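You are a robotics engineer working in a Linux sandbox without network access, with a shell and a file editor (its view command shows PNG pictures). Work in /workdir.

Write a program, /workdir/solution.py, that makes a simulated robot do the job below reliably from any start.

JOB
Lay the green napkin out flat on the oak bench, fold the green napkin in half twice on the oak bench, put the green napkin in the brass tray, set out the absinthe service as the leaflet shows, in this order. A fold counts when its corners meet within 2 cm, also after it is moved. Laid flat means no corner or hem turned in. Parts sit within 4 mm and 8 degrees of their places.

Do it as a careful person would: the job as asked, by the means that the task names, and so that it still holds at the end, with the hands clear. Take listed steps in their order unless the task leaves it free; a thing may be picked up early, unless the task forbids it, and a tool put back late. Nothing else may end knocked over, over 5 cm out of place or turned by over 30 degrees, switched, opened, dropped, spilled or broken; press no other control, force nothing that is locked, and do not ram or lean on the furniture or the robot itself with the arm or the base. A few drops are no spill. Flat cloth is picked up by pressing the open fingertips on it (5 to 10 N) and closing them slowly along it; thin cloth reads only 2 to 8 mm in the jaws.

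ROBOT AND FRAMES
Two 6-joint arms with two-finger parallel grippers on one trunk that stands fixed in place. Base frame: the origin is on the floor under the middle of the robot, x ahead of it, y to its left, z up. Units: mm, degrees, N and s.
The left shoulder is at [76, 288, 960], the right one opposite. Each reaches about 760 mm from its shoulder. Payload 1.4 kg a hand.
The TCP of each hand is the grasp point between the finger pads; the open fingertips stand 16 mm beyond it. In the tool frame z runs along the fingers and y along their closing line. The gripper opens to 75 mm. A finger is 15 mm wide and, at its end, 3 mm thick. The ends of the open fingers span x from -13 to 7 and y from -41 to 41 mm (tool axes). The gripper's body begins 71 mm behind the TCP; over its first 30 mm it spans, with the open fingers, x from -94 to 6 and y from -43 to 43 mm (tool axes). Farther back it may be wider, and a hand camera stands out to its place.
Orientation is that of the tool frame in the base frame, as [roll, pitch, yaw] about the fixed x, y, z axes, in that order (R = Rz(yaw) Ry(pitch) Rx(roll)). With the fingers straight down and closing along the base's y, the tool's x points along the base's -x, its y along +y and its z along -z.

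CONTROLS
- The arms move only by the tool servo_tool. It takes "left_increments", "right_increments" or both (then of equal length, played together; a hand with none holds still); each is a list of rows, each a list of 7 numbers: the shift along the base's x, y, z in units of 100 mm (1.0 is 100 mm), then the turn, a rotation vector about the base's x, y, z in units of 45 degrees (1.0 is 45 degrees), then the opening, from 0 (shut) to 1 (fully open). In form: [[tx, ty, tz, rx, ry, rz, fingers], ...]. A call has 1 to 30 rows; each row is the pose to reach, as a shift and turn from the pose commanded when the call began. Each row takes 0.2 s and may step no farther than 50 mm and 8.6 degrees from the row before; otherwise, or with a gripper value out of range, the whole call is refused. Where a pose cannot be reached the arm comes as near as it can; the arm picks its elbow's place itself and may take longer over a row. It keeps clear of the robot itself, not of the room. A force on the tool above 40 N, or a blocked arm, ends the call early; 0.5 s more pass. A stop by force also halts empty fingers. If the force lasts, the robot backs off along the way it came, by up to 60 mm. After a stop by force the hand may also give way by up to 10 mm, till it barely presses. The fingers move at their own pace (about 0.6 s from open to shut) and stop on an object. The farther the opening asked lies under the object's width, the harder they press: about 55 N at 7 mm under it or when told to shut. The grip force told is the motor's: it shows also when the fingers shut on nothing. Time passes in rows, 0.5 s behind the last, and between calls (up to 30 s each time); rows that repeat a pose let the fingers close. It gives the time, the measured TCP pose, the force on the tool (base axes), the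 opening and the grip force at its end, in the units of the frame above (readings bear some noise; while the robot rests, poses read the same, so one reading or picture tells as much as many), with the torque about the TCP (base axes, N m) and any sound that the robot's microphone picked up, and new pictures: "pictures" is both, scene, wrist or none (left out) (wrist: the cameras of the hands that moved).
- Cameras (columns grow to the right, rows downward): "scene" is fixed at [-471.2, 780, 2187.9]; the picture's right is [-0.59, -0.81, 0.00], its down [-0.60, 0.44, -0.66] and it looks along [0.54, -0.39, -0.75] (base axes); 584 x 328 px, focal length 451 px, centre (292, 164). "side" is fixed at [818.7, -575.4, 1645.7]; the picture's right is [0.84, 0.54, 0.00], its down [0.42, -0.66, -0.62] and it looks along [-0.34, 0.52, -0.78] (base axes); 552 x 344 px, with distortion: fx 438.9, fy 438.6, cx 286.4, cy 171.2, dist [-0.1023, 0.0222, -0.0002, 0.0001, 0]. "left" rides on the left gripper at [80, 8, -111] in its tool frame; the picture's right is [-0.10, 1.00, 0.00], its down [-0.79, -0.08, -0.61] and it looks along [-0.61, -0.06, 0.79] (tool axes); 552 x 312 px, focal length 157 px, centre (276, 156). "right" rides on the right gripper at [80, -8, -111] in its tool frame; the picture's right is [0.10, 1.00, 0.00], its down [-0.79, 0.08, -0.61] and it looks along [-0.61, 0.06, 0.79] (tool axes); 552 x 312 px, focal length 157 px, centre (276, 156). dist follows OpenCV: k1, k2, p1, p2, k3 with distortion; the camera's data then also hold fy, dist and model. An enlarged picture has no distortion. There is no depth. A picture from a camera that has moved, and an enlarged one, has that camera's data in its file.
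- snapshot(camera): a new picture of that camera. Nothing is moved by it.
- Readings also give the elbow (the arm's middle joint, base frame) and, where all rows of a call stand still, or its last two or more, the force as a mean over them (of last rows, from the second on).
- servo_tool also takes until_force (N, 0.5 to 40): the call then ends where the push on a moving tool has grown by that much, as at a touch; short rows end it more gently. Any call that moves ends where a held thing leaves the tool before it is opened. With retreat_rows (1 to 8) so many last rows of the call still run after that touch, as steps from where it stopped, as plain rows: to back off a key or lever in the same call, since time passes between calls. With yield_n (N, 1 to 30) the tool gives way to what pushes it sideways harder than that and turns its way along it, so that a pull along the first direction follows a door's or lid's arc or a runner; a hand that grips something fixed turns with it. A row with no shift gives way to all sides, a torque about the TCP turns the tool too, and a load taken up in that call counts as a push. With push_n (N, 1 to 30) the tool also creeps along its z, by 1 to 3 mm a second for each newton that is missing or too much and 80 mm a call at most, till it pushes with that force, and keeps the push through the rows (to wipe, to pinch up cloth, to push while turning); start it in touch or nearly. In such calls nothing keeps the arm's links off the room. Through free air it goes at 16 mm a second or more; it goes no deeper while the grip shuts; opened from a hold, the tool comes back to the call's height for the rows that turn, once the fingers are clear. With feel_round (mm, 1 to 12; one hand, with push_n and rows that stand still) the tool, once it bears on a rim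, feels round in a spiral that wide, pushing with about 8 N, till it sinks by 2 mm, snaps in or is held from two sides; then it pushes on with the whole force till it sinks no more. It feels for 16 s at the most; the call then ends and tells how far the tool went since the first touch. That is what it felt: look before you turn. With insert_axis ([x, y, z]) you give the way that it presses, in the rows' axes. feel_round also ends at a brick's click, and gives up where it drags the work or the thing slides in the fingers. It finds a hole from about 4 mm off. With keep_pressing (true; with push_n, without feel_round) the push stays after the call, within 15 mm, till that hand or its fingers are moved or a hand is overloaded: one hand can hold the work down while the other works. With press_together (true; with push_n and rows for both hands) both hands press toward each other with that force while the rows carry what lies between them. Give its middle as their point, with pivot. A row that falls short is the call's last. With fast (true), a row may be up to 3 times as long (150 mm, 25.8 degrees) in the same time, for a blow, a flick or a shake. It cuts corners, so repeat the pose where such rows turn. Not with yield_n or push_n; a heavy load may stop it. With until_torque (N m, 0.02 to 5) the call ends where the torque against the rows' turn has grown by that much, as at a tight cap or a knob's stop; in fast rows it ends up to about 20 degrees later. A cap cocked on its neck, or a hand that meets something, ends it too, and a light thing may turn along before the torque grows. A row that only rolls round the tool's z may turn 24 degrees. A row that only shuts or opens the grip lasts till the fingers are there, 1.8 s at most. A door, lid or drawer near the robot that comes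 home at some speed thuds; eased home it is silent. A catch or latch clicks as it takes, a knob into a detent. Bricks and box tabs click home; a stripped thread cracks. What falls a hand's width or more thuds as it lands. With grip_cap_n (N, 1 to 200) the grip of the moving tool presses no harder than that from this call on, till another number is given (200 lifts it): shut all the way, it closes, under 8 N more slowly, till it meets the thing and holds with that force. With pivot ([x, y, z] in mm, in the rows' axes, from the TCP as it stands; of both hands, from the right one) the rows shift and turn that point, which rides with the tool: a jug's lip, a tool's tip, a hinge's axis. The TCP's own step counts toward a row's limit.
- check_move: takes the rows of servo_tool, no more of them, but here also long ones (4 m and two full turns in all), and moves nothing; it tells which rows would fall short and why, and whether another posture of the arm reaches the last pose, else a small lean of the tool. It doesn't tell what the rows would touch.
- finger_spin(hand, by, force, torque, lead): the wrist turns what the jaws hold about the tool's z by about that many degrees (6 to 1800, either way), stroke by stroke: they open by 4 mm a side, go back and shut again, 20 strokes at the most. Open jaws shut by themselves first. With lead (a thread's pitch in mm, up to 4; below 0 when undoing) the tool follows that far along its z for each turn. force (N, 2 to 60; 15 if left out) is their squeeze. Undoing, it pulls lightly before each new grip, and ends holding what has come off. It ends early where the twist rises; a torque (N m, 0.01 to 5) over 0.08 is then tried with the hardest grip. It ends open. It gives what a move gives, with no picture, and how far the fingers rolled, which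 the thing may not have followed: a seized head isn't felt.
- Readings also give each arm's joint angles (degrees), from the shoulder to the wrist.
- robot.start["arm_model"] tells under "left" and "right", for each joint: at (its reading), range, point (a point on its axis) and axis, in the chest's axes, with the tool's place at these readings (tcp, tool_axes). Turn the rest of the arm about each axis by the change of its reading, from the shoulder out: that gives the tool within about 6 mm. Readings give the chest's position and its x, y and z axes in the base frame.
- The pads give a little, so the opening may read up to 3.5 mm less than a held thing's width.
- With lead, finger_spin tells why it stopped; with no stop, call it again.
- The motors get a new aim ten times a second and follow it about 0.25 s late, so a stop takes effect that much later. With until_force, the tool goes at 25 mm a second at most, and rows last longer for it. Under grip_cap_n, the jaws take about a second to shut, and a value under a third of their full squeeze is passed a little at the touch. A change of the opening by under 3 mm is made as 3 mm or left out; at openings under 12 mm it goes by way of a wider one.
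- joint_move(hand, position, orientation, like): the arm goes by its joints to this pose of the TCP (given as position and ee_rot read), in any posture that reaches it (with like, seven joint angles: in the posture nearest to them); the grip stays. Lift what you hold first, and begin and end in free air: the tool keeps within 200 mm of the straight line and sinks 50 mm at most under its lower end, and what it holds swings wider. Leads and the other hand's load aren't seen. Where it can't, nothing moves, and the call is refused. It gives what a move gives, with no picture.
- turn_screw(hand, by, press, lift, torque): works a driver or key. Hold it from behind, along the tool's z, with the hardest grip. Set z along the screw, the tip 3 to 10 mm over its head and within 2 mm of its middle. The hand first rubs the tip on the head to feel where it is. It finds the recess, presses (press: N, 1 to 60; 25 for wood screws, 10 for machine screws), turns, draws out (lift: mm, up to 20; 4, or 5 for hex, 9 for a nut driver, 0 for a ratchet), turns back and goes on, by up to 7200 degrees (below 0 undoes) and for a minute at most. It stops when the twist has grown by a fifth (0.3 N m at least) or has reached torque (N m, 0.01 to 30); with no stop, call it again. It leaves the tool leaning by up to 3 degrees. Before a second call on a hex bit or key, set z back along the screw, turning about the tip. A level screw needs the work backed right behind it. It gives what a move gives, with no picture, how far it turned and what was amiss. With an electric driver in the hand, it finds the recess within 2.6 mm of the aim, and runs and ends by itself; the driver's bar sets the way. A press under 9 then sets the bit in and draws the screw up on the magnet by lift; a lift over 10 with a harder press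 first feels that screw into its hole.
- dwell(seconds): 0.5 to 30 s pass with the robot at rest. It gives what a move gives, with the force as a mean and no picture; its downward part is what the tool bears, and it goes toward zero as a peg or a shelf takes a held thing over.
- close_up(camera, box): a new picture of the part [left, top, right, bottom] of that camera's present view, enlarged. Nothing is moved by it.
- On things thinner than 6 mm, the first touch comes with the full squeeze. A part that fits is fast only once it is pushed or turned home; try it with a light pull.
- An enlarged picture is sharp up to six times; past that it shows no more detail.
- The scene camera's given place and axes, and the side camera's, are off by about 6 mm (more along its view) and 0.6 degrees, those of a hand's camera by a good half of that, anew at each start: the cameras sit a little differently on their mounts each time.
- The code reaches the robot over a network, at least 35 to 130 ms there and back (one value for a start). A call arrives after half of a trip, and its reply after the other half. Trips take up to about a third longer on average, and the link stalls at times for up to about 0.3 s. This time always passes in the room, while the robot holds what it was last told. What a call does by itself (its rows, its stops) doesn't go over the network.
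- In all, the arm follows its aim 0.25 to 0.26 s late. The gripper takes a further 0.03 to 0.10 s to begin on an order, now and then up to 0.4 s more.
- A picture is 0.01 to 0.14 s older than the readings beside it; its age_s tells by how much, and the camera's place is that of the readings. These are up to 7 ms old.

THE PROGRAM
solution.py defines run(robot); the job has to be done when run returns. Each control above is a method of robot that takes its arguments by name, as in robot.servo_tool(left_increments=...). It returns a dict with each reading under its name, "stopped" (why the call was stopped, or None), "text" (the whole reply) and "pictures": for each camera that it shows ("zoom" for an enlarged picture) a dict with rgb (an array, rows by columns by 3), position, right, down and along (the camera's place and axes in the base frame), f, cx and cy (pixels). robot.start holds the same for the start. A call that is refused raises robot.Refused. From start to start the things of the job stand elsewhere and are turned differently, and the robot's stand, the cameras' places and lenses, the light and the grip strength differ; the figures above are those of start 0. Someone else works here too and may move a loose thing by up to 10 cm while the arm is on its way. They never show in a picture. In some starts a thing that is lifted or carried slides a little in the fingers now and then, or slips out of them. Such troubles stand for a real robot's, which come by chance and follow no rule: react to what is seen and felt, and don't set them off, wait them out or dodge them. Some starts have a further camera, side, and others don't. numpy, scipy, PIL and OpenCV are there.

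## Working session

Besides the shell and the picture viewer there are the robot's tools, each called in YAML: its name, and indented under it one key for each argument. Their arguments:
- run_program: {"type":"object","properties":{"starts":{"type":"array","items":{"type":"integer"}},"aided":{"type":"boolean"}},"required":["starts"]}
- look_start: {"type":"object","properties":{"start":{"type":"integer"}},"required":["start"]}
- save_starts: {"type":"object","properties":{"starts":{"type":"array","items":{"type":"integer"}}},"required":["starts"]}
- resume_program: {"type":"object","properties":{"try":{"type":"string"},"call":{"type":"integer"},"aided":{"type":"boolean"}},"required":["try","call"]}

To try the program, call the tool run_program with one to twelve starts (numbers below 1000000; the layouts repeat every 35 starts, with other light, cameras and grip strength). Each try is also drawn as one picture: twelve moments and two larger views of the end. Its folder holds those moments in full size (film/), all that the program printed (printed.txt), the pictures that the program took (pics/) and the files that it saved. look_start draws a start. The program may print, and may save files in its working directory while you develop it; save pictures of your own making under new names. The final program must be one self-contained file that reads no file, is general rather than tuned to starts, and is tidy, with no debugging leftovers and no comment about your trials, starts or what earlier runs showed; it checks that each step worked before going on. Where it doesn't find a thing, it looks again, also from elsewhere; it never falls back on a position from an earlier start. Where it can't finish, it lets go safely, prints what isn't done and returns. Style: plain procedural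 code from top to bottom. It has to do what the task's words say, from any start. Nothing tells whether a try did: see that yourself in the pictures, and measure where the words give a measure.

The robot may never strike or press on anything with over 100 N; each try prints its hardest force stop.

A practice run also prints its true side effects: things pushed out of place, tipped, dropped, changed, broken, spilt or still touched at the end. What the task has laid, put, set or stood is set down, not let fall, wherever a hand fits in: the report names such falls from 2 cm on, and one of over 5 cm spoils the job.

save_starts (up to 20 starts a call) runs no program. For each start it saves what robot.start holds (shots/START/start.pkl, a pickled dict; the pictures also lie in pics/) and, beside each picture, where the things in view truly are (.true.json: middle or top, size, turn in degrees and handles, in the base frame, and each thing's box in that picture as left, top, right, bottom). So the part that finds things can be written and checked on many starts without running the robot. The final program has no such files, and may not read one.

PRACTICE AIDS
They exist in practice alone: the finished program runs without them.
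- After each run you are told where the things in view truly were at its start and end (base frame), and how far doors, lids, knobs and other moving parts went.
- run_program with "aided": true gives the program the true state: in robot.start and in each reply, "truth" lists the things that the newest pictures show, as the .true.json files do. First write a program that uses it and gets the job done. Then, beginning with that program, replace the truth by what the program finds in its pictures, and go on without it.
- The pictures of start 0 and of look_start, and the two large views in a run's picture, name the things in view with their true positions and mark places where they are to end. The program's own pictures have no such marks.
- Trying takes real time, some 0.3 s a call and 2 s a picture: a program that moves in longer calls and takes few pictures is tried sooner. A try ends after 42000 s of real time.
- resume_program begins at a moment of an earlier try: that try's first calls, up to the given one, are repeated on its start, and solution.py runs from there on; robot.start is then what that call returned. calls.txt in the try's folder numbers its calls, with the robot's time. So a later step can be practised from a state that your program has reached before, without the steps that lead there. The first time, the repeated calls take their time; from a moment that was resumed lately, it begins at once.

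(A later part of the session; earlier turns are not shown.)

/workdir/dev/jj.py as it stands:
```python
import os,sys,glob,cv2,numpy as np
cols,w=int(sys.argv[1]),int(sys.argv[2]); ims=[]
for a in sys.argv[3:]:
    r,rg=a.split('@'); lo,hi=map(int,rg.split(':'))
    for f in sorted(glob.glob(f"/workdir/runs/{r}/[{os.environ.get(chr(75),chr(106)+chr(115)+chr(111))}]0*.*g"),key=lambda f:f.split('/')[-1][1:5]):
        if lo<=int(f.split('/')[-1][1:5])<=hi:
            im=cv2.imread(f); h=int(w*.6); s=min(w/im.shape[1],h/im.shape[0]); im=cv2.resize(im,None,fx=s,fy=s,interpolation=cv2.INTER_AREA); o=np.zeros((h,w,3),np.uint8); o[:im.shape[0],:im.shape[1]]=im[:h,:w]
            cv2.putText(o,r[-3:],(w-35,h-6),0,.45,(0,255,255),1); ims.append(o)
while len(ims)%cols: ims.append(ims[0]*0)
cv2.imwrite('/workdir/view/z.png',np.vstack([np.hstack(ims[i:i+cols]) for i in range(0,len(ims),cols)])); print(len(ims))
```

```bash
cd /workdir/dev; sed -n 160,280p src/30_cloth.py; cat devlog.py
```

```text
    return span()


def inside(corner, least):
    """The first spot on a corner's bisector, at least so far from its tip, at which there is room for a finger."""
    spots, posts = corner["tip"] + np.outer(least + np.arange(0, 90, 5), along(corner["inward"])), np.array(JOB["posts"])
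    free = (spots[:, 0] > max(JOB["front"] + 12, 222)) & ((cdist(spots[:, :2], posts[:, :2]) - posts[:, 2]).min(1) > 20)
    return spots[free.argmax()]


def corner_grips(corners, way, width=50):
    """Grips a little inside these corners, so that their tips are not creased, and their cost. `way` is as for `pair`, where the cloth will be laid."""
    lines = {hand: corner["inward"] + corner["askew"] for hand, corner in corners.items()}
    spots = {hand: inside(corner, width - 25) + width / 2 * along(lines[hand]) for hand, corner in corners.items()}
    axes, cost = stances({hand: (spots[hand], lines[hand] + np.array([0, -10, 10]), np.array([400, JOB["lane"] + 150 * SIDE[hand], 0]),
                                 wrap(-way * SIDE[hand] - corner["inward"])) for hand, corner in corners.items()})
    return {hand: (spots[hand], axes[hand]) for hand in corners}, cost


def take_corners(corners, way=45, width=50):
    """Pinches the cloth at flat corners. Tells whether all are held."""
    grips, cost = corner_grips(corners, way, width)
    log('   take', round(cost), *[desc(h, at_height(p, 751), a) for h, (p, a) in grips.items()])  #dev
    for hand, corner in corners.items():
        note_hold(hand, grips[hand][1], corner["inward"])
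    return cost < 150 and pinch(grips, width)


def let_go(places, width=70):
    """Sets the held cloth down at these places and strokes the pinched ridges out flat with the opening fingers."""
    inward = {hand: heading(ARM[hand]["inner"] * ARM[hand]["aim"][1][:, 1]) for hand in places}
    poses = {}
    for hand, place in places.items():
        options = [pointing(inward[hand] - 90 * ARM[hand]["inner"] + spin, lean) for spin in (0, -15, 15, -30, 30) for lean in range(-36, 37, 6)]
        end = at_height(place, BENCH + 16) - width / 2 * along(inward[hand])
        axes = min(options, key=lambda axes: strain(hand, end, axes) + length(turn_of(axes @ ARM[hand]["aim"][1].T)) / 2)
        poses[hand] = touching(place, axes, 0), axes
    glide({hand: (place + 22 * Z, axes) for hand, (place, axes) in poses.items()}, 20, free=False)
    set_down(poses, 2.5)
    work_fingers({hand: -ARM[hand]["inner"] * axes[:, 1] * width / 2 for hand, (_, axes) in poses.items()}, width)
    ease_off(places, 90)


def survey(middle, half):
    """Pictures that show each quarter of this square, or each half of a small one, from two sides."""
    views = []
    for hand, side in SIDE.items():
        stand_back(other_hand(hand))
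        for ahead in (-1, 1) if half > 170 else (0,):
            views += inspect(hand, square_round(middle + np.array([ahead, side, 0]) * half / 2 * abs(ahead), half * (1 - 0.35 * abs(ahead))), 2, 25, 350)
    return views


# ---------------------------------------------------------------- spreading the napkin

def find_napkin(middle, half):
    """The outline of the napkin in this square or beyond it. What has not been seen of it from two sides is looked at anew."""
    views = survey(middle, half)
    shape = outline(views)
    if shape is None:
        views = survey(np.array([430, JOB["lane"], BENCH]), 280)
        shape = outline(views)
    for _ in range(3):
        unseen = shape[0][shape[1] == UNSEEN] if shape else []
        if len(unseen) < 12:
            break
        spot = unseen[(cdist(unseen, unseen) < 100).sum(1).argmax()]
        hand = "left" if spot[1] > JOB["lane"] - 60 else "right"
        log('   unseen', len(unseen), spot.round())  #dev
        stand_back(other_hand(hand))
        views += inspect(hand, square_round(spot, 130), 2, 25, 330)
        shape = outline(views)
    if shape is None:
        raise Unfinished("the napkin is not to be seen")
    return shape


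def napkin_ends(shape):
    """The four corners of the nearly open napkin: near right, far right, far left, near left."""
    points = bounding_corners(shape)
    points = np.roll(points, -np.argmin(points @ [1, 1, 0]), 0)
    return [corner_at(shape, shape[0][np.argmin(length(shape[0] - point))]) for point in points]


def dents(shape, tips):
    """For each hem between these corners: the point of its outline that lies farthest in, the heading inward, and how far in that is."""
    found = []
    for start, end in zip(tips, np.roll(tips, -1, 0)):
        inward = np.cross(Z, unit(end - start))
        hem = shape[0][length(shape[0] - (start + end) / 2) < NAPKIN / 3]
        depths = np.r_[(hem - start) @ inward, 0]
        found.append(dict(tip=np.r_[hem, [(start + end) / 2]][depths.argmax()], inward=heading(inward), fault=depths.max(), sharp=False))
    return found


def lies_flat(shape):
    """Tells whether this outline is that of the whole napkin, with no corner or hem turned in."""
    tips = four_corners(shape)
    short, sides = cdist(tips, shape[0]).min(1), length(tips - np.roll(tips, 1, 0))
    log('   flat?', round(area(shape[0]) / NAPKIN ** 2, 3), tips[:, :2].round().tolist(), short.round(), sides.round(), [round(c['fault']) for c in dents(shape, tips)])  #dev
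    return (area(shape[0]) > 0.94 * NAPKIN ** 2 and short.max() < 11 and abs(sides - NAPKIN).max() < 14
            and max(dent["fault"] for dent in dents(shape, tips)) < 11)


def put_down():
    """Lays what the hands hold of the napkin down along the lane and lets go of it."""
    hands = [hand for hand in SIDE if holds(hand) and ARM[hand]["aim"][0][2] > 830]
    for hand in SIDE.keys() - hands:
        set_fingers(hand, 60)
        raise_by([hand], max(1, 880 - ARM[hand]["aim"][0][2]))
        stand_back(hand)
    if hands:
        stops = [pair(x, z, min(span(), 300) if len(hands) == 2 else 100) for x, z in ((330, 1000), (540, 790))]
        carry([{hand: stop[hand] for hand in hands} for stop in stops])
        set_fingers(hands, 60)
        raise_by(hands, 70)


def lay_out(back):
    """Stretches the napkin between two neighbouring corners and lays it out, trailing to the far side (`back` 1) or the near one (-1).

import pickle, time, traceback
say = print
def log(*a):
    with open('dev.txt', 'a') as f: say(*a, file=f)
print = log
class Logged:
    """dev only: records every call"""
    def __init__(self, robot):
        self._r = robot; self.start = robot.start; self.Refused = robot.Refused; self.log = [('start', {}, {k: v for k, v in robot.start.items() if k != 'pictures'}, {c: {a: b for a, b in p.items() if a != 'rgb'} for c, p in robot.start['pictures'].items()})]
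        self.truth = {t['name']: t for t in robot.start.get('truth', [])}
        self.n = 0
    def __getattr__(self, name):
        def call(**kw):
            t = time.time(); r = getattr(self._r, name)(**kw); r['real'] = (t - T0, time.time() - t)
            self.n += 1
            self.truth.update({t['name']: t for t in r.get('truth', [])})
            if name != 'check_move' and (r.get('stopped') or 'out of reach' in r.get('text', '')):
                print('!! call', self.n, r.get('stopped'), [x for x in r['text'].split('\n') if 'out of reach' in x])
            self.log.append((name, kw, {k: v for k, v in r.items() if k != 'pictures'}, {c: {a: b for a, b in p.items() if a != 'rgb'} for c, p in r.get('pictures', {}).items()}))
            self.log[-1][2]['orders'] = {h: (a['order'], a['push'], a['aim']) for h, a in ARM.items()}
            return r
        return call
VIEWS = []
_view_of = view_of
def view_of(hand, picture):
    v = _view_of(hand, picture); v['n'] = JOB['robot'].n; v['way'] = ARM[hand]['way']
    VIEWS.append({**{k: x for k, x in v.items() if k != 'rgb'}, 'raw': {a: b for a, b in picture.items() if a != 'rgb'}})
    return v
STATES = {}; T0 = time.time()
def mark(tag):
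    import copy
    STATES[JOB['robot'].n] = (tag, copy.deepcopy(ARM), copy.deepcopy({k: v for k, v in JOB.items() if k not in ('robot', 'reply')}))
    print(f"== mark {tag} call {JOB['robot'].n} t={JOB['reply'].get('t')} real {time.time() - T0:.0f}")
def restore(robot, run, n):
    import glob
    d = pickle.load(open(glob.glob(f'/workdir/runs/{run}')[0] + '/log.pkl', 'rb'))
    tag, arm, job = d['states'][n]
    ARM.update(arm); JOB.update(job); JOB['robot'] = robot; JOB['reply'] = d['reply'][n] if n in d.get('reply', {}) else robot.start; robot.n = n
    JOB.setdefault('bench', {h: np.array([4.9, -0.27, -0.33]) for h in SIDE})
    for a in ARM.values(): a.setdefault('lens', (156.8, np.array([552, 312])))
def dump():
    pickle.dump(dict(log=JOB['robot'].log, views=VIEWS, arm=ARM, states=STATES), open('log.pkl', 'wb'))
def show(hand, tag=''):
    p, R = tool(hand); a = ARM[hand]; r = JOB['reply']
    print(f"{tag} #{JOB['robot'].n} t={r['t']} {hand} p={p.round(1)} miss={(p - a['aim'][0]).round(1)} r={length(turn_of(R @ a['aim'][1].T)):.1f} F={r[hand + '_force']} open={r[hand + '_opening']} gf={r[hand + '_gripper_force']}")
def nap(tag='', cam='side'):
    cam = cam if cam in JOB['robot'].start.get('pictures', {cam: 0}) or JOB.get('side') else 'scene'
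    JOB['robot'].snapshot(camera=cam); t = JOB['robot'].truth['green napkin']
    print(tag, f"#{JOB['robot'].n}", np.array(t['own_corners']).astype(int).tolist(), t['lies_open'], t['top_z'])
    return np.array(t['own_corners'])
np.set_printoptions(precision=2, suppress=True, linewidth=160)
def run(robot):
    robot = Logged(robot); JOB['robot'] = robot
    try:
        main(robot)
    except Exception:
        log(traceback.format_exc()); say(traceback.format_exc()[-300:])
    finally:
        dump()
def desc(h, p, R): return f"{h} lean {np.degrees(np.arccos(min(1, -R[2,2]))):.0f} body->{heading(-R[:,2]):.0f} cam->{heading(R[:,0]):.0f} q={joints(h,p,R).round()}"
POSTS0 = [(250, -170, 32, 834), (414, -181, 30, 856), (400, -279, 18, 824)] + [(519 + (y + 259) * -.01, y + 9, 45, 790) for y in (-185, -235, -285, -335)]

_outline = outline
def outline(views, *a, **k):
    sh = _outline(views, *a, **k); low, high, cell = (170, JOB.get('lane', 125) - 300), (720, JOB.get('lane', 125) + 280), 1.5
    g = level_grid(low, high, cell, BENCH + 1)
    im = sum(np.clip(sample(v['rgb'], project(v, g)) * 1.2, 0, 255) * seen(v, g)[..., None] for v in views) / np.maximum(sum(seen(v, g) * 1. for v in views), 1)[..., None]
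    im = im.astype(np.uint8)[::-1, ::-1].copy(); px = lambda p: (int((high[1] - p[1]) / cell), int((high[0] - p[0]) / cell)); tag = f"#{JOB['robot'].n}"
    if sh is not None:
        for p, gp in zip(*sh): cv2.circle(im, px(p), 0, (0, 0, 255) if gp < 3 else (0, 255, 255) if gp < 6 else (255, 255, 0) if gp < 12 else (255, 0, 0), -1)
        for c in flat_corners(sh):
            cv2.line(im, px(c['tip']), px(c['tip'] + 30 * along(c['inward'])), (255, 255, 255), 1); cv2.putText(im, f"{c['fault']:.1f}", px(c['tip']), 0, .45, (255, 255, 255), 1)
        tag += f' area {area(sh[0]) / 370 ** 2:.2f}'
    t = JOB['robot'].truth.get('green napkin')
    if t:
        for k, c in enumerate(t['own_corners']): cv2.circle(im, px(mine(c) if JOB.get('mine') else c), 3, (255, 0, 255), 1); cv2.putText(im, f"{k}:{c[2] - 736:.0f}", np.add(px(c), (5, 14)), 0, .4, (255, 0, 255), 1)
    cv2.putText(im, tag, (3, 14), 0, .45, (255, 255, 0), 1); cv2.imwrite(f"o{JOB['robot'].n:04d}.png", im[..., ::-1])
    return sh
def variant():
    """dev only: pops the next variant from a queue file"""
    import fcntl
    with open('/workdir/dev/queue.txt', 'r+') as f:
        fcntl.flock(f, fcntl.LOCK_EX); lines = f.read().strip().split('\n'); f.seek(0); f.truncate(); f.write('\n'.join(lines[1:]))
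    print('VARIANT', lines[0], time.strftime('%H:%M:%S')); return eval('dict(' + lines[0] + ')')
def spread(t): return f"{cdist(t, t).max():.0f}/{cdist(t[:, :2], t[:, :2]).max():.0f}"
def truth_posts():
    T = JOB['robot'].truth; posts = []
    for name, t in T.items():
        if 'foot_top_z' not in t or name in ('absinthe board',): continue
        c, (a, b), top = np.array(t['centre']), t['size'][:2], t['foot_top_z'][1]
        if t.get('tilt', 0) > 45 and name != 'carafe stopper': posts.append((c[0], c[1], max(t['size']) / 2 + 8, top))
        elif max(a, b) < 70: posts.append((c[0], c[1], max(a, b) / 2 + 5, top))
        elif name == 'walnut serving plank': posts += [(*(c + k * along(t['yaw']))[:2], 45, 790) for k in (-75, -25, 25, 75)]
        elif name != 'brass tray': posts += [(*(c + i * a / 2 * along(t['yaw']) + j * b / 2 * along(t['yaw'] + 90))[:2], 15, top) for i in np.linspace(-1, 1, 7) for j in np.linspace(-1, 1, 7) if max(abs(i), abs(j)) == 1]
    return posts
def hems(tag):
    t = nap(tag); log('   hems', length(t - fingertips('left')).round(), spread(t)); return t
FIXED = {'side': ([818.7, -575.4, 1645.7], [[0.84, 0.54, 0], [0.42, -0.66, -0.62], [-0.34, 0.52, -0.78]], 432, (286, 171)), 'scene': ([-471.2, 780, 2187.9], [[-0.59, -0.81, 0], [-0.60, 0.44, -0.66], [0.54, -0.39, -0.75]], 451, (292, 164))}
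def spy(tag, centre=(400, 125, 760), half=250):
    """dev only: enlarged picture of a fixed camera, saved as s####.png"""
    cam = 'side' if JOB.get('side') else 'scene'; c = JOB.get('fixed', {}).get(cam)
    p, R, f, m = (c['position'], [c['right'], c['down'], c['along']], c['f'], (c['cx'], c['cy'])) if c else FIXED[cam]
    l = np.array(R) @ (np.array(centre, float) - p); u = np.array(m) + f * l[:2] / l[2]; h = f * half / l[2] * np.array([1, .62])
    im = JOB['robot'].close_up(camera=cam, box=[*(np.clip(u, h + 1, [551, 327] - h) - h).tolist(), *(np.clip(u, h + 1, [551, 327] - h) + h).tolist()])['pictures']['zoom']['rgb']
    im = np.clip(255 * (im / 255.) ** 0.6, 0, 255).astype(np.uint8); cv2.putText(im, f"{JOB['robot'].n} {tag}", (3, 22), 0, .8, (255, 255, 0), 2); cv2.imwrite(f"s{JOB['robot'].n:04d}.png", im[..., ::-1])
    t = JOB['robot'].truth.get('green napkin')
    if t: log(tag, f"#{JOB['robot'].n}", np.array(t['own_corners']).astype(int).tolist(), t['lies_open'], t['top_z']); return np.array(t['own_corners'])
_restore = restore
def restore(robot, run, n):
    _restore(robot, run, n)
    if 'fixed' not in JOB: JOB['fixed'] = pickle.load(open(f'/workdir/runs/{run}/log.pkl', 'rb'))['log'][0][3]
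_view_of2 = view_of
def view_of(hand, picture):
    v = _view_of2(hand, picture)
    if JOB.get('keep'): cv2.imwrite(f'v{len(VIEWS) - 1:04d}.png', v['rgb'][..., ::-1])
    return v
def layers():
    JOB['keep'] = True; k = len(VIEWS); c = np.array([485, JOB['lane'] - 165, BENCH])
    inspect('left', square_round(c, 55), 1, 15, 260)
    for v in VIEWS[k:]: v['part'] = 'layers'; v['corners'] = JOB['robot'].truth['green napkin']['own_corners']
    JOB['keep'] = False
NAMES = {'board': 'absinthe board', 'plank': 'walnut serving plank', 'glass': 'reservoir glass', 'carafe': 'small carafe', 'miniature': 'absinthe miniature', 'bowl': 'dripper bowl', 'cube': 'absinthe sugar cube', 'stopper': 'carafe stopper', 'stirrer': 'stirrer'}
def off(n, p):
    t = JOB['robot'].truth.get(NAMES.get(n))
    if not t: return f"@{p[0].round().astype(int)} t{tilt_of(p):.0f}"
    return f"{(p[0] + p[1][:, 2] * (22.5 if n == 'plank' else extent(n)[1] / 2) - t['centre']).round(1)} t{tilt_of(p):.0f}/{t['tilt']}"
SK = [0]
def sketch(views, poses):
    for v in views:
        im = (255 * (v['rgb'] / 255.) ** .7).astype(np.uint8)
        for (n, pose), col in zip(poses.items(), ((0, 0, 255), (255, 0, 255))):
            p = pose[0] + contour(PARTS[n], (v['place'] - pose[0]) @ pose[1])[0] @ pose[1].T
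            for q in project(v, p[seen(v, p)]): cv2.circle(im, tuple(np.clip(q * 16, -9999, 99999).round().astype(int)), 12, col, -1, cv2.LINE_AA, 4)
        cv2.putText(im, f"{SK[0]} #{v.get('n')}", (3, 18), 0, .6, (255, 255, 0), 2); cv2.imwrite(f"k{SK[0]:03d}.jpg", im[..., ::-1]); SK[0] += 1
        for w in VIEWS:
            if w['n'] == v.get('n'): w['poses'] = poses; w['other'] = v['other']; w['truth'] = {k: JOB['robot'].truth.get(m) for k, m in NAMES.items()}
def true_miss(name):
    T = JOB['robot'].truth
    if NAMES[name] not in T: return ''
    t = T[NAMES[name]]; b = SEATS[name][0]; u = T[NAMES['plank' if b == 'socket' else b]]
    seat = at_height(u['centre'], u['foot_top_z'][0]) + turn(u['yaw'] * Z) @ (np.array(SEATS[name][1]) + np.array([98, 0, 16]) * (b == 'socket'))
    return f"{(at_height(t['centre'], t['foot_top_z'][0]) - seat).round().astype(int)}t{t['tilt']}" + (f"y{wrap(t['yaw'] - T[NAMES['plank']]['yaw'], 90):.0f}" if name == 'cube' else '')
def peek(name, tag, snap=True):
    if snap and JOB['robot'].truth: spy_(f'{name} {tag}', seat_of(name)[0] + 25 * Z, 90)
    log('   TRUE', name, tag, true_miss(name))
def spy_(tag, c, half):
    t = JOB['robot'].truth; global log; keep, log = log, lambda *a: None; spy(tag, c, half); log = keep
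def mine(p):
    p = np.array(p, float); return p + np.radians(1.5) * np.cross(Z, p - [150, -70, 0])
def corners_(c):
    print('   sides', length(c - np.roll(c, 1, 0)).round(), 'diag', length(c[:2] - c[2:]).round(), 'h', c[:, 2] - 736)
def jaws(hands, tag):
    for h in hands:
        if not JOB.get('jaws'): return
        im = look(h, box_round([fingertips(h)], 42))['rgb']; im = (255 * (im / 255.) ** .7).astype(np.uint8)
        cv2.putText(im, f"{JOB['robot'].n} {h[0]} {tag} F{JOB['reply'][h + '_force'][2]}", (3, 26), 0, .9, (255, 255, 0), 2); cv2.imwrite(f"j{JOB['robot'].n:04d}.jpg", im[..., ::-1])
```

```bash
cd /workdir/dev; for s in 397 403 404 399 412 417; do echo "=== $s"; grep -E 'flat\?|lacks|pass|sides|^!!' ../runs/102_start$s/dev.txt | cut -c1-170 | head -60; done; ls ../runs | tail -3
```

```text
=== 397
   lacks [312. 305.] [0, 1, 0, 0] [206. 118. 123. 232.]
   flat? 0.161 [[435.0, 41.0], [551.0, 22.0], [601.0, 233.0], [476.0, 244.0]] [ 0.  2. 48.  2.] [207. 118. 217. 125.] [120, 120, 116, 121]
== pass 60 heap 1 0
!! call 193 stopped in row 2 (right hand): the force on the tool passed its limit at 43 N (the readings are from after the stop); the commanded pose is now the measured o
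   sides [314. 369. 307. 341.] diag [474. 468.] h [0. 0. 0. 0.]
   lacks [46. 73.] [1, 0, 0, 1] [49. 45. 31. 33.]
   flat? 0.854 [[248.0, 253.0], [303.0, -109.0], [641.0, -62.0], [587.0, 316.0]] [ 2.  2. 42. 27.] [344. 366. 342. 382.] [3, 43, 26, 0]
   flat? 0.854 [[248.0, 253.0], [303.0, -109.0], [641.0, -62.0], [587.0, 316.0]] [ 2.  2. 42. 27.] [344. 366. 342. 382.] [3, 43, 26, 0]
== pass 90 pair 1.0 3.725802832016504
   sides [341. 369. 374. 343.] diag [521. 486.] h [0. 0. 0. 0.]
   lacks [22.  9.] [1, 1, 0, 1] [ 4. 15. 21.  3.]
   flat? 0.976 [[236.0, -60.0], [610.0, -61.0], [612.0, 281.0], [245.0, 312.0]] [2. 2. 3. 2.] [373. 374. 342. 369.] [2, 3, 0, 3]
   sides [338. 367. 373. 354.] diag [528. 484.] h [0. 0. 0. 0.]
   lacks [40.  7.] [1, 1, 0, 1] [11.  7. 32.  2.]
   flat? 0.974 [[241.0, -59.0], [612.0, -70.0], [621.0, 302.0], [248.0, 306.0]] [ 2.  2. 26.  2.] [365. 371. 372. 373.] [0, 5, 2, 2]
   flat? 0.974 [[241.0, -59.0], [612.0, -70.0], [621.0, 302.0], [248.0, 306.0]] [ 2.  2. 26.  2.] [365. 371. 372. 373.] [0, 5, 2, 2]
== pass 40 pair 1.0 4.180195320688544
   sides [325. 370. 334. 344.] diag [510. 460.] h [0. 1. 0. 3.]
   lacks [55. 22.] [1, 1, 0, 1] [27. 17. 40. 19.]
   flat? 0.905 [[266.0, -81.0], [599.0, -93.0], [621.0, 289.0], [267.0, 292.0]] [ 2.  2. 29.  2.] [373. 333. 382. 354.] [9, 2, 4, 6]
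   sides [341. 370. 370. 344.] diag [529. 476.] h [0. 2. 0. 5.]
   lacks [34.  5.] [1, 1, 0, 1] [10.  4. 36.  8.]
   flat? 0.965 [[251.0, -77.0], [619.0, -84.0], [627.0, 289.0], [254.0, 294.0]] [ 2.  2. 31.  2.] [371. 368. 374. 373.] [5, 5, 3, 3]
   flat? 0.965 [[251.0, -77.0], [619.0, -84.0], [627.0, 289.0], [254.0, 294.0]] [ 2.  2. 31.  2.] [371. 368. 374. 373.] [5, 5, 3, 3]
== pass 110 pair -1.0 8.365024941375479
   sides [316. 376. 306. 350.] diag [496. 458.] h [0. 1. 2. 0.]
   lacks [61. 39.] [1, 1, 0, 1] [32. 41. 40. 31.]
   flat? 0.867 [[265.0, -73.0], [567.0, -101.0], [626.0, 277.0], [284.0, 300.0]] [ 2.  2. 27.  2.] [373. 304. 383. 343.] [7, 0, 6, 0]
   sides [346. 374. 357. 344.] diag [531. 471.] h [0. 0. 2. 3.]
   lacks [39.  3.] [1, 1, 0, 1] [18.  6. 24. 11.]
   flat? 0.959 [[255.0, -67.0], [610.0, -89.0], [601.0, 282.0], [258.0, 304.0]] [2. 2. 0. 2.] [371. 356. 371. 343.] [4, 0, 0, 0]
   flat? 0.959 [[255.0, -67.0], [610.0, -89.0], [601.0, 282.0], [258.0, 304.0]] [2. 2. 0. 2.] [371. 356. 371. 343.] [4, 0, 0, 0]
== pass 60 pair 1.0 3.1724434073876084
   sides [243. 366. 308. 353.] diag [452. 452.] h [0. 0. 2. 0.]
   lacks [76. 69.] [1, 1, 0, 1] [24. 57. 89. 44.]
   flat? 0.784 [[232.0, 304.0], [276.0, -76.0], [570.0, -49.0], [541.0, 330.0]] [43.  2.  2. 23.] [310. 383. 296. 380.] [25, 6, 2, 33]
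   sides [287. 359. 363. 350.] diag [517. 439.] h [2. 0. 2. 1.]
   lacks [81. 12.] [1, 1, 0, 1] [18. 17. 69.  2.]
   flat? 0.852 [[234.0, 286.0], [266.0, -75.0], [628.0, -51.0], [598.0, 317.0]] [ 2.  2.  2. 57.] [364. 363. 364. 369.] [7, 2, 44, 20]
   flat? 0.852 [[234.0, 286.0], [266.0, -75.0], [628.0, -51.0], [598.0, 317.0]] [ 2.  2.  2. 57.] [364. 363. 364. 369.] [7, 2, 44, 20]
=== 403
   lacks [329. 312.] [1, 1, 0, 0] [188. 134. 146. 220.]
   flat? 0.161 [[412.0, 45.0], [525.0, -8.0], [587.0, 222.0], [465.0, 246.0]] [ 2. 32. 41.  4.] [207. 125. 239. 124.] [118, 124, 113, 123]
== pass 60 heap 1 0
   sides [268. 370. 370. 325.] diag [486. 448.] h [0. 0. 6. 0.]
   lacks [75. 43.] [1, 1, 0, 1] [17. 37. 70. 25.]
   flat? 0.862 [[215.0, 282.0], [269.0, -76.0], [633.0, -21.0], [579.0, 337.0]] [40.  2.  2. 52.] [367. 362. 367. 362.] [34, 0, 19, 20]
   sides [320. 366. 375. 337.] diag [531. 452.] h [0. 0. 4. 0.]
   lacks [75. -1.] [1, 1, 0, 1] [21.  9. 56.  8.]
   flat? 0.957 [[239.0, 299.0], [261.0, -62.0], [634.0, -56.0], [615.0, 319.0]] [ 2.  2.  2. 57.] [377. 361. 373. 376.] [2, 1, 22, 7]
   flat? 0.957 [[239.0, 299.0], [261.0, -62.0], [634.0, -56.0], [615.0, 319.0]] [ 2.  2.  2. 57.] [377. 361. 373. 376.] [2, 1, 22, 7]
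== pass 90 pair 1.0 4.869691357296529
   sides [284. 340. 273. 367.] diag [472. 426.] h [ 0.  0.  1. 10.]
   lacks [82. 59.] [1, 1, 1, 1] [ 42.  60. 105.  19.]
   flat? 0.769 [[226.0, 292.0], [294.0, -64.0], [568.0, -32.0], [503.0, 333.0]] [2. 2. 2. 2.] [280. 362. 276. 371.] [0, 20, 0, 0]
   sides [359. 335. 337. 362.] diag [496. 489.] h [0. 0. 0. 8.]
   lacks [22. 36.] [1, 1, 1, 1] [ 6. 36. 21. 12.]
   flat? 0.915 [[231.0, 284.0], [250.0, -73.0], [590.0, -56.0], [590.0, 304.0]] [2. 2. 2. 2.] [359. 358. 340. 361.] [0, 5, 7, 0]
   sides [361. 348. 349. 369.] diag [523. 485.] h [1. 0. 1. 8.]
   lacks [31. 11.] [0, 1, 1, 1] [21. 10. 14.  5.]
   flat? 0.936 [[235.0, 288.0], [275.0, -76.0], [619.0, -61.0], [599.0, 304.0]] [2. 3. 2. 2.] [364. 367. 345. 366.] [0, 2, 6, 8]
   flat? 0.936 [[235.0, 288.0], [275.0, -76.0], [619.0, -61.0], [599.0, 304.0]] [2. 3. 2. 2.] [364. 367. 345. 366.] [0, 2, 6, 8]
== pass 40 pair -1.0 7.78414441724865
   sides [315. 362. 299. 350.] diag [478. 462.] h [1. 0. 2. 0.]
   lacks [66. 52.] [1, 1, 1, 1] [49. 35. 54. 51.]
   flat? 0.815 [[272.0, 247.0], [314.0, -102.0], [617.0, -85.0], [584.0, 276.0]] [2. 2. 2. 2.] [313. 351. 303. 362.] [1, 0, 1, 0]
   sides [348. 365. 356. 346.] diag [489. 511.] h [2. 0. 0. 0.]
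   lacks [14. 45.] [1, 1, 1, 1] [ 8. 14. 18. 35.]
   flat? 0.904 [[270.0, 268.0], [266.0, -87.0], [624.0, -64.0], [613.0, 296.0]] [2. 2. 2. 2.] [344. 355. 359. 360.] [4, 0, 0, 7]
   sides [363. 371. 360. 350.] diag [533. 486.] h [1. 0. 0. 0.]
   lacks [45.  4.] [1, 1, 1, 1] [21.  3. 25.  3.]
   flat? 0.919 [[251.0, 302.0], [275.0, -56.0], [638.0, -55.0], [605.0, 300.0]] [2. 2. 2. 2.] [354. 358. 363. 357.] [4, 0, 2, 4]
   sides [355. 372. 373. 348.] diag [509. 515.] h [2. 0. 0. 0.]
   lacks [13. 25.] [1, 1, 1, 1] [ 3. 10. 12. 17.]
   flat? 0.934 [[262.0, 288.0], [265.0, -77.0], [635.0, -53.0], [610.0, 308.0]] [2. 2. 2. 2.] [349. 365. 371. 361.] [4, 1, 1, 7]
   sides [365. 372. 367. 354.] diag [532. 499.] h [0. 0. 0. 0.]
   lacks [35.  6.] [1, 1, 1, 1] [15.  3. 20.  5.]
   flat? 0.939 [[251.0, 300.0], [273.0, -62.0], [638.0, -53.0], [606.0, 304.0]] [2. 2. 2. 2.] [356. 362. 365. 359.] [4, 0, 0, 2]
   sides [363. 372. 371. 356.] diag [517. 517.] h [2. 0. 0. 0.]
   lacks [13. 16.] [1, 1, 1, 1] [ 5.  4. 10. 13.]
   flat? 0.954 [[262.0, 296.0], [268.0, -68.0], [639.0, -53.0], [616.0, 315.0]] [2. 2. 2. 2.] [355. 363. 372. 369.] [3, 0, 1, 5]
== pass 110 pair -1.0 6.399505175978294
   sides [364. 374. 306. 355.] diag [498. 491.] h [2. 0. 0. 1.]
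   lacks [38. 34.] [1, 1, 1, 1] [34. 35. 11.  7.]
   flat? 0.879 [[275.0, -46.0], [582.0, -49.0], [608.0, 316.0], [249.0, 318.0]] [2. 2. 2. 2.] [365. 306. 366. 359.] [38, 0, 0, 0]
   sides [364. 370. 365. 357.] diag [513. 517.] h [2. 0. 0. 0.]
   lacks [19. 18.] [1, 1, 1, 1] [10.  8. 15. 12.]
   flat? 0.957 [[247.0, -43.0], [611.0, -47.0], [603.0, 325.0], [254.0, 320.0]] [2. 2. 2. 2.] [363. 364. 372. 349.] [0, 0, 5, 2]
   sides [367. 373. 367. 357.] diag [528. 507.] h [0. 0. 0. 0.]
   lacks [41.  8.] [1, 1, 0, 1] [14.  8. 27.  1.]
   flat? 0.96 [[248.0, -38.0], [612.0, -47.0], [619.0, 324.0], [244.0, 324.0]] [ 2.  2. 21.  2.] [362. 364. 371. 375.] [0, 1, 2, 4]
   flat? 0.96 [[248.0, -38.0], [612.0, -47.0], [619.0, 324.0], [244.0, 324.0]] [ 2.  2. 21.  2.] [362. 364. 371. 375.] [0, 1, 2, 4]
=== 404
   lacks [319. 295.] [1, 1, 0, 1] [137. 126. 210. 206.]
   flat? 0.186 [[365.0, -1.0], [508.0, -12.0], [528.0, 243.0], [381.0, 225.0]] [31. 37. 45.  2.] [226. 143. 256. 148.] [108, 124, 115, 90]
== pass 60 heap 1 0
   sides [275. 369. 338. 338.] diag [498. 434.] h [11.  0.  0.  0.]
   lacks [75. 34.] [1, 1, 1, 1] [36. 23. 50. 22.]
   flat? 0.825 [[254.0, 389.0], [284.0, 29.0], [620.0, 52.0], [601.0, 419.0]] [ 2.  2.  2. 51.] [348. 361. 337. 367.] [0, 19, 34, 23]
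   sides [297. 368. 376. 337.] diag [484. 487.] h [7. 0. 0. 0.]
   lacks [22. 49.] [1, 1, 1, 1] [ 4. 26. 24. 29.]
   flat? 0.854 [[219.0, 361.0], [247.0, -1.0], [618.0, 41.0], [592.0, 373.0]] [43.  2.  2.  2.] [373. 363. 373. 334.] [37, 1, 26, 2]
   sides [305. 371. 376. 352.] diag [531. 456.] h [6. 0. 0. 0.]
   lacks [53.  1.] [1, 1, 1, 1] [15.  6. 40.  4.]
   flat? 0.91 [[236.0, 372.0], [257.0, 8.0], [630.0, 19.0], [623.0, 384.0]] [ 2.  2.  2. 54.] [388. 364. 373. 366.] [3, 3, 48, 13]
   sides [303. 360. 366. 346.] diag [488. 483.] h [7. 0. 0. 0.]
   lacks [18. 44.] [1, 1, 1, 1] [ 8. 16. 11. 33.]
   flat? 0.857 [[285.0, 377.0], [273.0, 19.0], [637.0, 42.0], [619.0, 397.0]] [2. 2. 2. 2.] [335. 358. 365. 356.] [9, 3, 20, 6]
== pass 90 pair 1.0 7.297186535090673
   sides [237. 355. 280. 329.] diag [443. 412.] h [17.  0.  0.  0.]
   lacks [96. 86.] [1, 1, 1, 1] [ 17. 102. 140.  15.]
   flat? 0.679 [[221.0, 362.0], [269.0, -9.0], [528.0, 40.0], [468.0, 378.0]] [2. 2. 2. 2.] [247. 374. 263. 342.] [0, 6, 22, 6]
   sides [237. 353. 281. 328.] diag [398. 454.] h [10.  2.  0.  0.]
   lacks [ 56. 133.] [1, 1, 1, 1] [38. 74. 30. 96.]
   flat? 0.628 [[280.0, 54.0], [550.0, -3.0], [615.0, 390.0], [358.0, 443.0]] [ 2. 49.  2. 52.] [396. 276. 398. 263.] [48, 14, 54, 26]
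== pass 40 heap 1 0
   sides [322. 187. 345. 210.] diag [354. 419.] h [0. 0. 0. 0.]
   lacks [129.  82.] [1, 1, 1, 0] [ 53. 104. 104.   7.]
   flat? 0.699 [[220.0, 48.0], [511.0, 37.0], [538.0, 420.0], [234.0, 402.0]] [55.  2. 44.  1.] [355. 291. 384. 304.] [67, 16, 34, 42]
   sides [293. 197. 349. 249.] diag [429. 346.] h [0. 0. 0. 9.]
   lacks [ 53. 149.] [1, 1, 1, 1] [ 77. 110.  21.  72.]
   flat? 0.648 [[269.0, 103.0], [578.0, 47.0], [639.0, 406.0], [331.0, 462.0]] [ 2. 58.  2. 66.] [364. 314. 364. 313.] [61, 46, 67, 27]
!! call 591 stopped in row 4 (right hand): the held thing left the tool; the commanded pose is now the measured one []
!! call 814 stopped in row 5 (right hand): the held thing left the tool; the commanded pose is now the measured one []
=== 399
   lacks [334. 320.] [1, 0, 0, 0] [176. 102. 196. 258.]
   flat? 0.156 [[424.0, 43.0], [535.0, -8.0], [593.0, 223.0], [469.0, 242.0]] [ 2. 31. 43.  4.] [204. 123. 238. 125.] [119, 123, 114, 122]
== pass 60 heap 1 0
   sides [270. 283. 277. 270.] diag [437. 332.] h [28.  0.  0.  0.]
   lacks [219.  83.] [1, 1, 0, 0] [111.  44. 109.  40.]
   flat? 0.573 [[243.0, 45.0], [602.0, 45.0], [606.0, 348.0], [237.0, 342.0]] [92.  2. 70. 12.] [297. 359. 303. 369.] [77, 58, 32, 87]
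== pass 90 heap 1 0
   sides [156. 186. 213. 313.] diag [306. 105.] h [3. 0. 5. 0.]
   lacks [262. 229.] [0, 0, 0, 0] [145. 178. 137. 173.]
   flat? 0.25 [[253.0, 95.0], [441.0, -9.0], [586.0, 243.0], [397.0, 354.0]] [75.  2.  7. 48.] [296. 215. 291. 219.] [122, 105, 123, 124]
== pass 40 heap 1 0
!! call 429 None ['left hand out of reach, approached as far as the arm can: row 15 (row 15: the arm would meet the other arm; short by 4.0 mm and 4.0 degrees)']
!! call 437 None ['left hand out of reach, approached as far as the arm can: row 2 (row 2: the arm would meet the other arm; short by 4.0 mm and 2.0 degrees)']
!! call 438 None ['left hand out of reach, approached as far as the arm can: row 1 (row 1: the arm would meet the other arm; short by 8.0 mm and 4.0 degrees)']
!! call 439 None ['left hand out of reach, approached as far as the arm can: row 1 (row 1: the arm would meet the other arm; short by 26.0 mm and 7.0 degrees)']
   sides [191. 231. 244. 353.] diag [370. 346.] h [0. 0. 0. 4.]
   lacks [126. 170.] [0, 1, 1, 0] [ 46.  98. 112.  90.]
   flat? 0.567 [[189.0, 317.0], [230.0, 32.0], [576.0, 113.0], [540.0, 372.0]] [75. 16.  2. 35.] [355. 289. 355. 262.] [68, 29, 37, 49]
=== 412
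   lacks [332. 300.] [1, 1, 0, 1] [194. 128. 146. 211.]
   flat? 0.157 [[421.0, 42.0], [539.0, 24.0], [588.0, 226.0], [465.0, 242.0]] [ 2.  2. 44.  2.] [204. 119. 208. 124.] [121, 120, 115, 121]
== pass 60 heap 1 0
   sides [339. 365. 348. 349.] diag [508. 481.] h [ 0. 17.  6.  0.]
   lacks [35. 25.] [1, 1, 1, 1] [ 6. 28. 37.  4.]
   flat? 0.913 [[238.0, -56.0], [585.0, -67.0], [587.0, 296.0], [249.0, 310.0]] [2. 2. 2. 2.] [366. 347. 363. 338.] [0, 1, 11, 0]
   sides [354. 369. 367. 351.] diag [511. 508.] h [ 0. 12.  6.  0.]
   lacks [ 9. 21.] [1, 1, 1, 1] [ 2.  9.  9. 14.]
   flat? 0.949 [[236.0, -56.0], [602.0, -68.0], [617.0, 299.0], [264.0, 312.0]] [2. 2. 2. 2.] [369. 367. 368. 353.] [0, 3, 6, 2]
   sides [359. 371. 373. 359.] diag [533. 499.] h [ 0. 11.  3.  0.]
   lacks [19.  1.] [1, 1, 1, 1] [ 7.  2. 13.  5.]
   flat? 0.973 [[241.0, -53.0], [612.0, -73.0], [613.0, 298.0], [255.0, 317.0]] [2. 2. 2. 2.] [371. 372. 371. 359.] [1, 1, 4, 0]
   sides [359. 373. 372. 360.] diag [527. 508.] h [ 0. 11.  4.  0.]
   lacks [10.  8.] [1, 1, 1, 1] [4. 2. 9. 9.]
   flat? 0.981 [[240.0, -52.0], [611.0, -72.0], [620.0, 303.0], [263.0, 318.0]] [2. 2. 2. 2.] [371. 371. 375. 357.] [0, 0, 4, 0]
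   sides [358. 374. 373. 356.] diag [525. 507.] h [ 0. 12.  4.  0.]
   lacks [10.  9.] [1, 1, 1, 1] [ 3.  3.  9. 10.]
   flat? 0.979 [[242.0, -53.0], [613.0, -75.0], [627.0, 297.0], [271.0, 318.0]] [2. 2. 2. 2.] [373. 372. 372. 357.] [1, 0, 4, 0]
   sides [359. 373. 373. 357.] diag [528. 505.] h [ 1. 11.  4.  0.]
   lacks [17.  5.] [1, 1, 1, 1] [ 9.  8. 21.  6.]
   flat? 0.973 [[244.0, -52.0], [616.0, -74.0], [626.0, 295.0], [268.0, 319.0]] [2. 2. 2. 2.] [372. 373. 369. 359.] [1, 2, 4, 0]
   sides [360. 374. 373. 360.] diag [527. 510.] h [ 1. 12.  4.  0.]
   lacks [8. 6.] [1, 1, 1, 1] [3. 2. 8. 7.]
   flat? 0.979 [[252.0, -52.0], [624.0, -59.0], [623.0, 316.0], [262.0, 320.0]] [2. 2. 2. 2.] [373. 372. 375. 361.] [9, 0, 5, 0]
   sides [358. 376. 374. 358.] diag [527. 510.] h [ 0. 12.  4.  0.]
   flat? 0.979 [[254.0, -51.0], [626.0, -61.0], [628.0, 312.0], [269.0, 322.0]] [2. 2. 2. 2.] [374. 372. 373. 359.] [8, 0, 5, 0]
== pass 90 pair 1.0 3.7441215089297373
   sides [256. 359. 323. 361.] diag [454. 468.] h [0. 8. 4. 0.]
   lacks [50. 67.] [1, 1, 1, 1] [18. 35. 60. 54.]
   flat? 0.807 [[255.0, 297.0], [257.0, -73.0], [579.0, -78.0], [561.0, 299.0]] [42.  2.  2.  2.] [306. 370. 322. 377.] [25, 2, 0, 34]
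   sides [327. 368. 360. 352.] diag [523. 471.] h [ 0. 13.  3.  0.]
   lacks [46. 10.] [1, 1, 1, 1] [14. 18. 43.  3.]
   flat? 0.897 [[245.0, -55.0], [604.0, -60.0], [609.0, 307.0], [235.0, 306.0]] [ 2.  2. 36.  2.] [361. 359. 367. 374.] [4, 25, 13, 0]
   sides [355. 374. 372. 360.] diag [525. 509.] h [ 0. 11.  6.  0.]
   lacks [11.  6.] [1, 1, 1, 1] [ 4.  2. 10.  8.]
   flat? 0.989 [[248.0, 303.0], [250.0, -68.0], [621.0, -65.0], [605.0, 311.0]] [2. 2. 2. 2.] [357. 371. 372. 376.] [0, 3, 0, 3]
   sides [356. 372. 371. 360.] diag [523. 509.] h [ 0. 11.  6.  0.]
   lacks [ 9. 10.] [1, 1, 1, 1] [3. 2. 8. 9.]
   flat? 0.983 [[253.0, -64.0], [624.0, -66.0], [618.0, 309.0], [260.0, 306.0]] [2. 2. 2. 2.] [370. 371. 375. 358.] [1, 2, 2, 0]
   sides [360. 374. 372. 360.] diag [530. 506.] h [ 0. 11.  4.  0.]
   lacks [15.  4.] [1, 1, 1, 1] [ 6.  1. 11.  6.]
   flat? 0.974 [[254.0, -64.0], [626.0, -65.0], [613.0, 306.0], [254.0, 308.0]] [2. 2. 2. 2.] [372. 371. 371. 359.] [2, 1, 3, 0]
   sides [359. 375. 373. 359.] diag [528. 509.] h [ 0. 11.  4.  0.]
   lacks [8. 6.] [1, 1, 1, 1] [2. 1. 8. 7.]
   flat? 0.984 [[250.0, -68.0], [623.0, -70.0], [616.0, 304.0], [256.0, 305.0]] [2. 2. 2. 2.] [373. 373. 374. 360.] [2, 1, 3, 0]
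   sides [360. 375. 373. 359.] diag [528. 509.] h [ 0. 11.  4.  0.]
   lacks [9. 6.] [1, 1, 1, 1] [3. 1. 8. 7.]
   flat? 0.985 [[252.0, -67.0], [624.0, -72.0], [620.0, 302.0], [260.0, 306.0]] [2. 2. 2. 2.] [373. 372. 374. 361.] [2, 1, 4, 0]
   sides [358. 373. 373. 360.] diag [530. 504.] h [ 0. 11.  4.  0.]
   flat? 0.973 [[255.0, -67.0], [627.0, -72.0], [619.0, 299.0], [259.0, 304.0]] [2. 2. 2. 2.] [371. 372. 371. 360.] [2, 1, 3, 0]
== pass 40 pair -1.0 7.40378520923411
   sides [323. 362. 319. 363.] diag [500. 468.] h [ 0. 11.  5.  0.]
   lacks [52. 22.] [1, 1, 1, 1] [37. 25. 22. 11.]
   flat? 0.905 [[227.0, -49.0], [597.0, -60.0], [598.0, 313.0], [256.0, 316.0]] [51.  2.  2.  2.] [366. 371. 373. 343.] [45, 0, 0, 30]
   sides [357. 374. 369. 358.] diag [522. 509.] h [ 0. 10.  5.  0.]
   lacks [ 9. 11.] [1, 1, 1, 1] [3. 4. 8. 9.]
   flat? 0.978 [[243.0, -57.0], [613.0, -61.0], [612.0, 311.0], [254.0, 314.0]] [2. 2. 2. 2.] [370. 370. 372. 359.] [2, 0, 2, 0]
   sides [359. 373. 372. 360.] diag [531. 504.] h [ 0. 10.  4.  0.]
   lacks [15.  5.] [1, 1, 1, 1] [ 6.  1. 10.  6.]
   flat? 0.969 [[246.0, -53.0], [617.0, -61.0], [610.0, 311.0], [250.0, 315.0]] [2. 2. 2. 2.] [368. 371. 372. 360.] [1, 0, 5, 0]
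=== 417
   lacks [332. 303.] [1, 1, 0, 1] [165. 101. 204. 244.]
   flat? 0.155 [[414.0, 35.0], [528.0, 14.0], [585.0, 213.0], [464.0, 233.0]] [ 2.  2. 43.  2.] [203. 116. 207. 123.] [121, 119, 117, 120]
== pass 60 heap 1 0
   sides [334. 350. 363. 358.] diag [508. 484.] h [0. 2. 0. 0.]
   lacks [49. 34.] [1, 1, 0, 1] [32. 43. 61. 18.]
   flat? 0.919 [[216.0, 41.0], [574.0, 29.0], [569.0, 384.0], [229.0, 386.0]] [2. 2. 3. 2.] [345. 359. 355. 340.] [0, 0, 2, 13]
   sides [358. 368. 369. 370.] diag [535. 501.] h [0. 0. 0. 0.]
   lacks [31.  4.] [1, 1, 1, 1] [12.  9. 25.  3.]
   flat? 0.941 [[244.0, 28.0], [609.0, 18.0], [594.0, 384.0], [240.0, 393.0]] [2. 2. 2. 2.] [365. 365. 367. 354.] [0, 0, 6, 4]
   sides [374. 374. 375. 372.] diag [526. 531.] h [0. 0. 0. 0.]
   lacks [-4.  8.] [1, 1, 1, 1] [4. 6. 7. 4.]
   flat? 0.987 [[238.0, 22.0], [613.0, 20.0], [619.0, 396.0], [248.0, 394.0]] [2. 2. 2. 2.] [372. 374. 376. 371.] [0, 3, 5, 2]
   sides [374. 372. 376. 374.] diag [529. 529.] h [0. 0. 0. 0.]
   lacks [8. 5.] [1, 1, 1, 1] [5. 4. 3. 2.]
   flat? 0.986 [[245.0, 23.0], [615.0, 17.0], [619.0, 388.0], [248.0, 393.0]] [2. 2. 2. 2.] [370. 370. 371. 371.] [1, 1, 0, 1]
   sides [376. 374. 377. 373.] diag [528. 532.] h [0. 0. 0. 0.]
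   lacks [-5.  7.] [1, 1, 1, 1] [2. 4. 4. 3.]
   flat? 0.99 [[240.0, 19.0], [614.0, 17.0], [622.0, 394.0], [248.0, 392.0]] [2. 2. 2. 2.] [373. 374. 376. 374.] [0, 4, 4, 2]
   flat? 0.99 [[240.0, 19.0], [614.0, 17.0], [622.0, 394.0], [248.0, 392.0]] [2. 2. 2. 2.] [373. 374. 376. 374.] [0, 4, 4, 2]
102_start412
102_start417
102_start419
```

```bash
cd /workdir/dev; rm -f ../view/z.png; K=s python3 jj.py 5 380 '102*397@0:700'
```

```text
30
```

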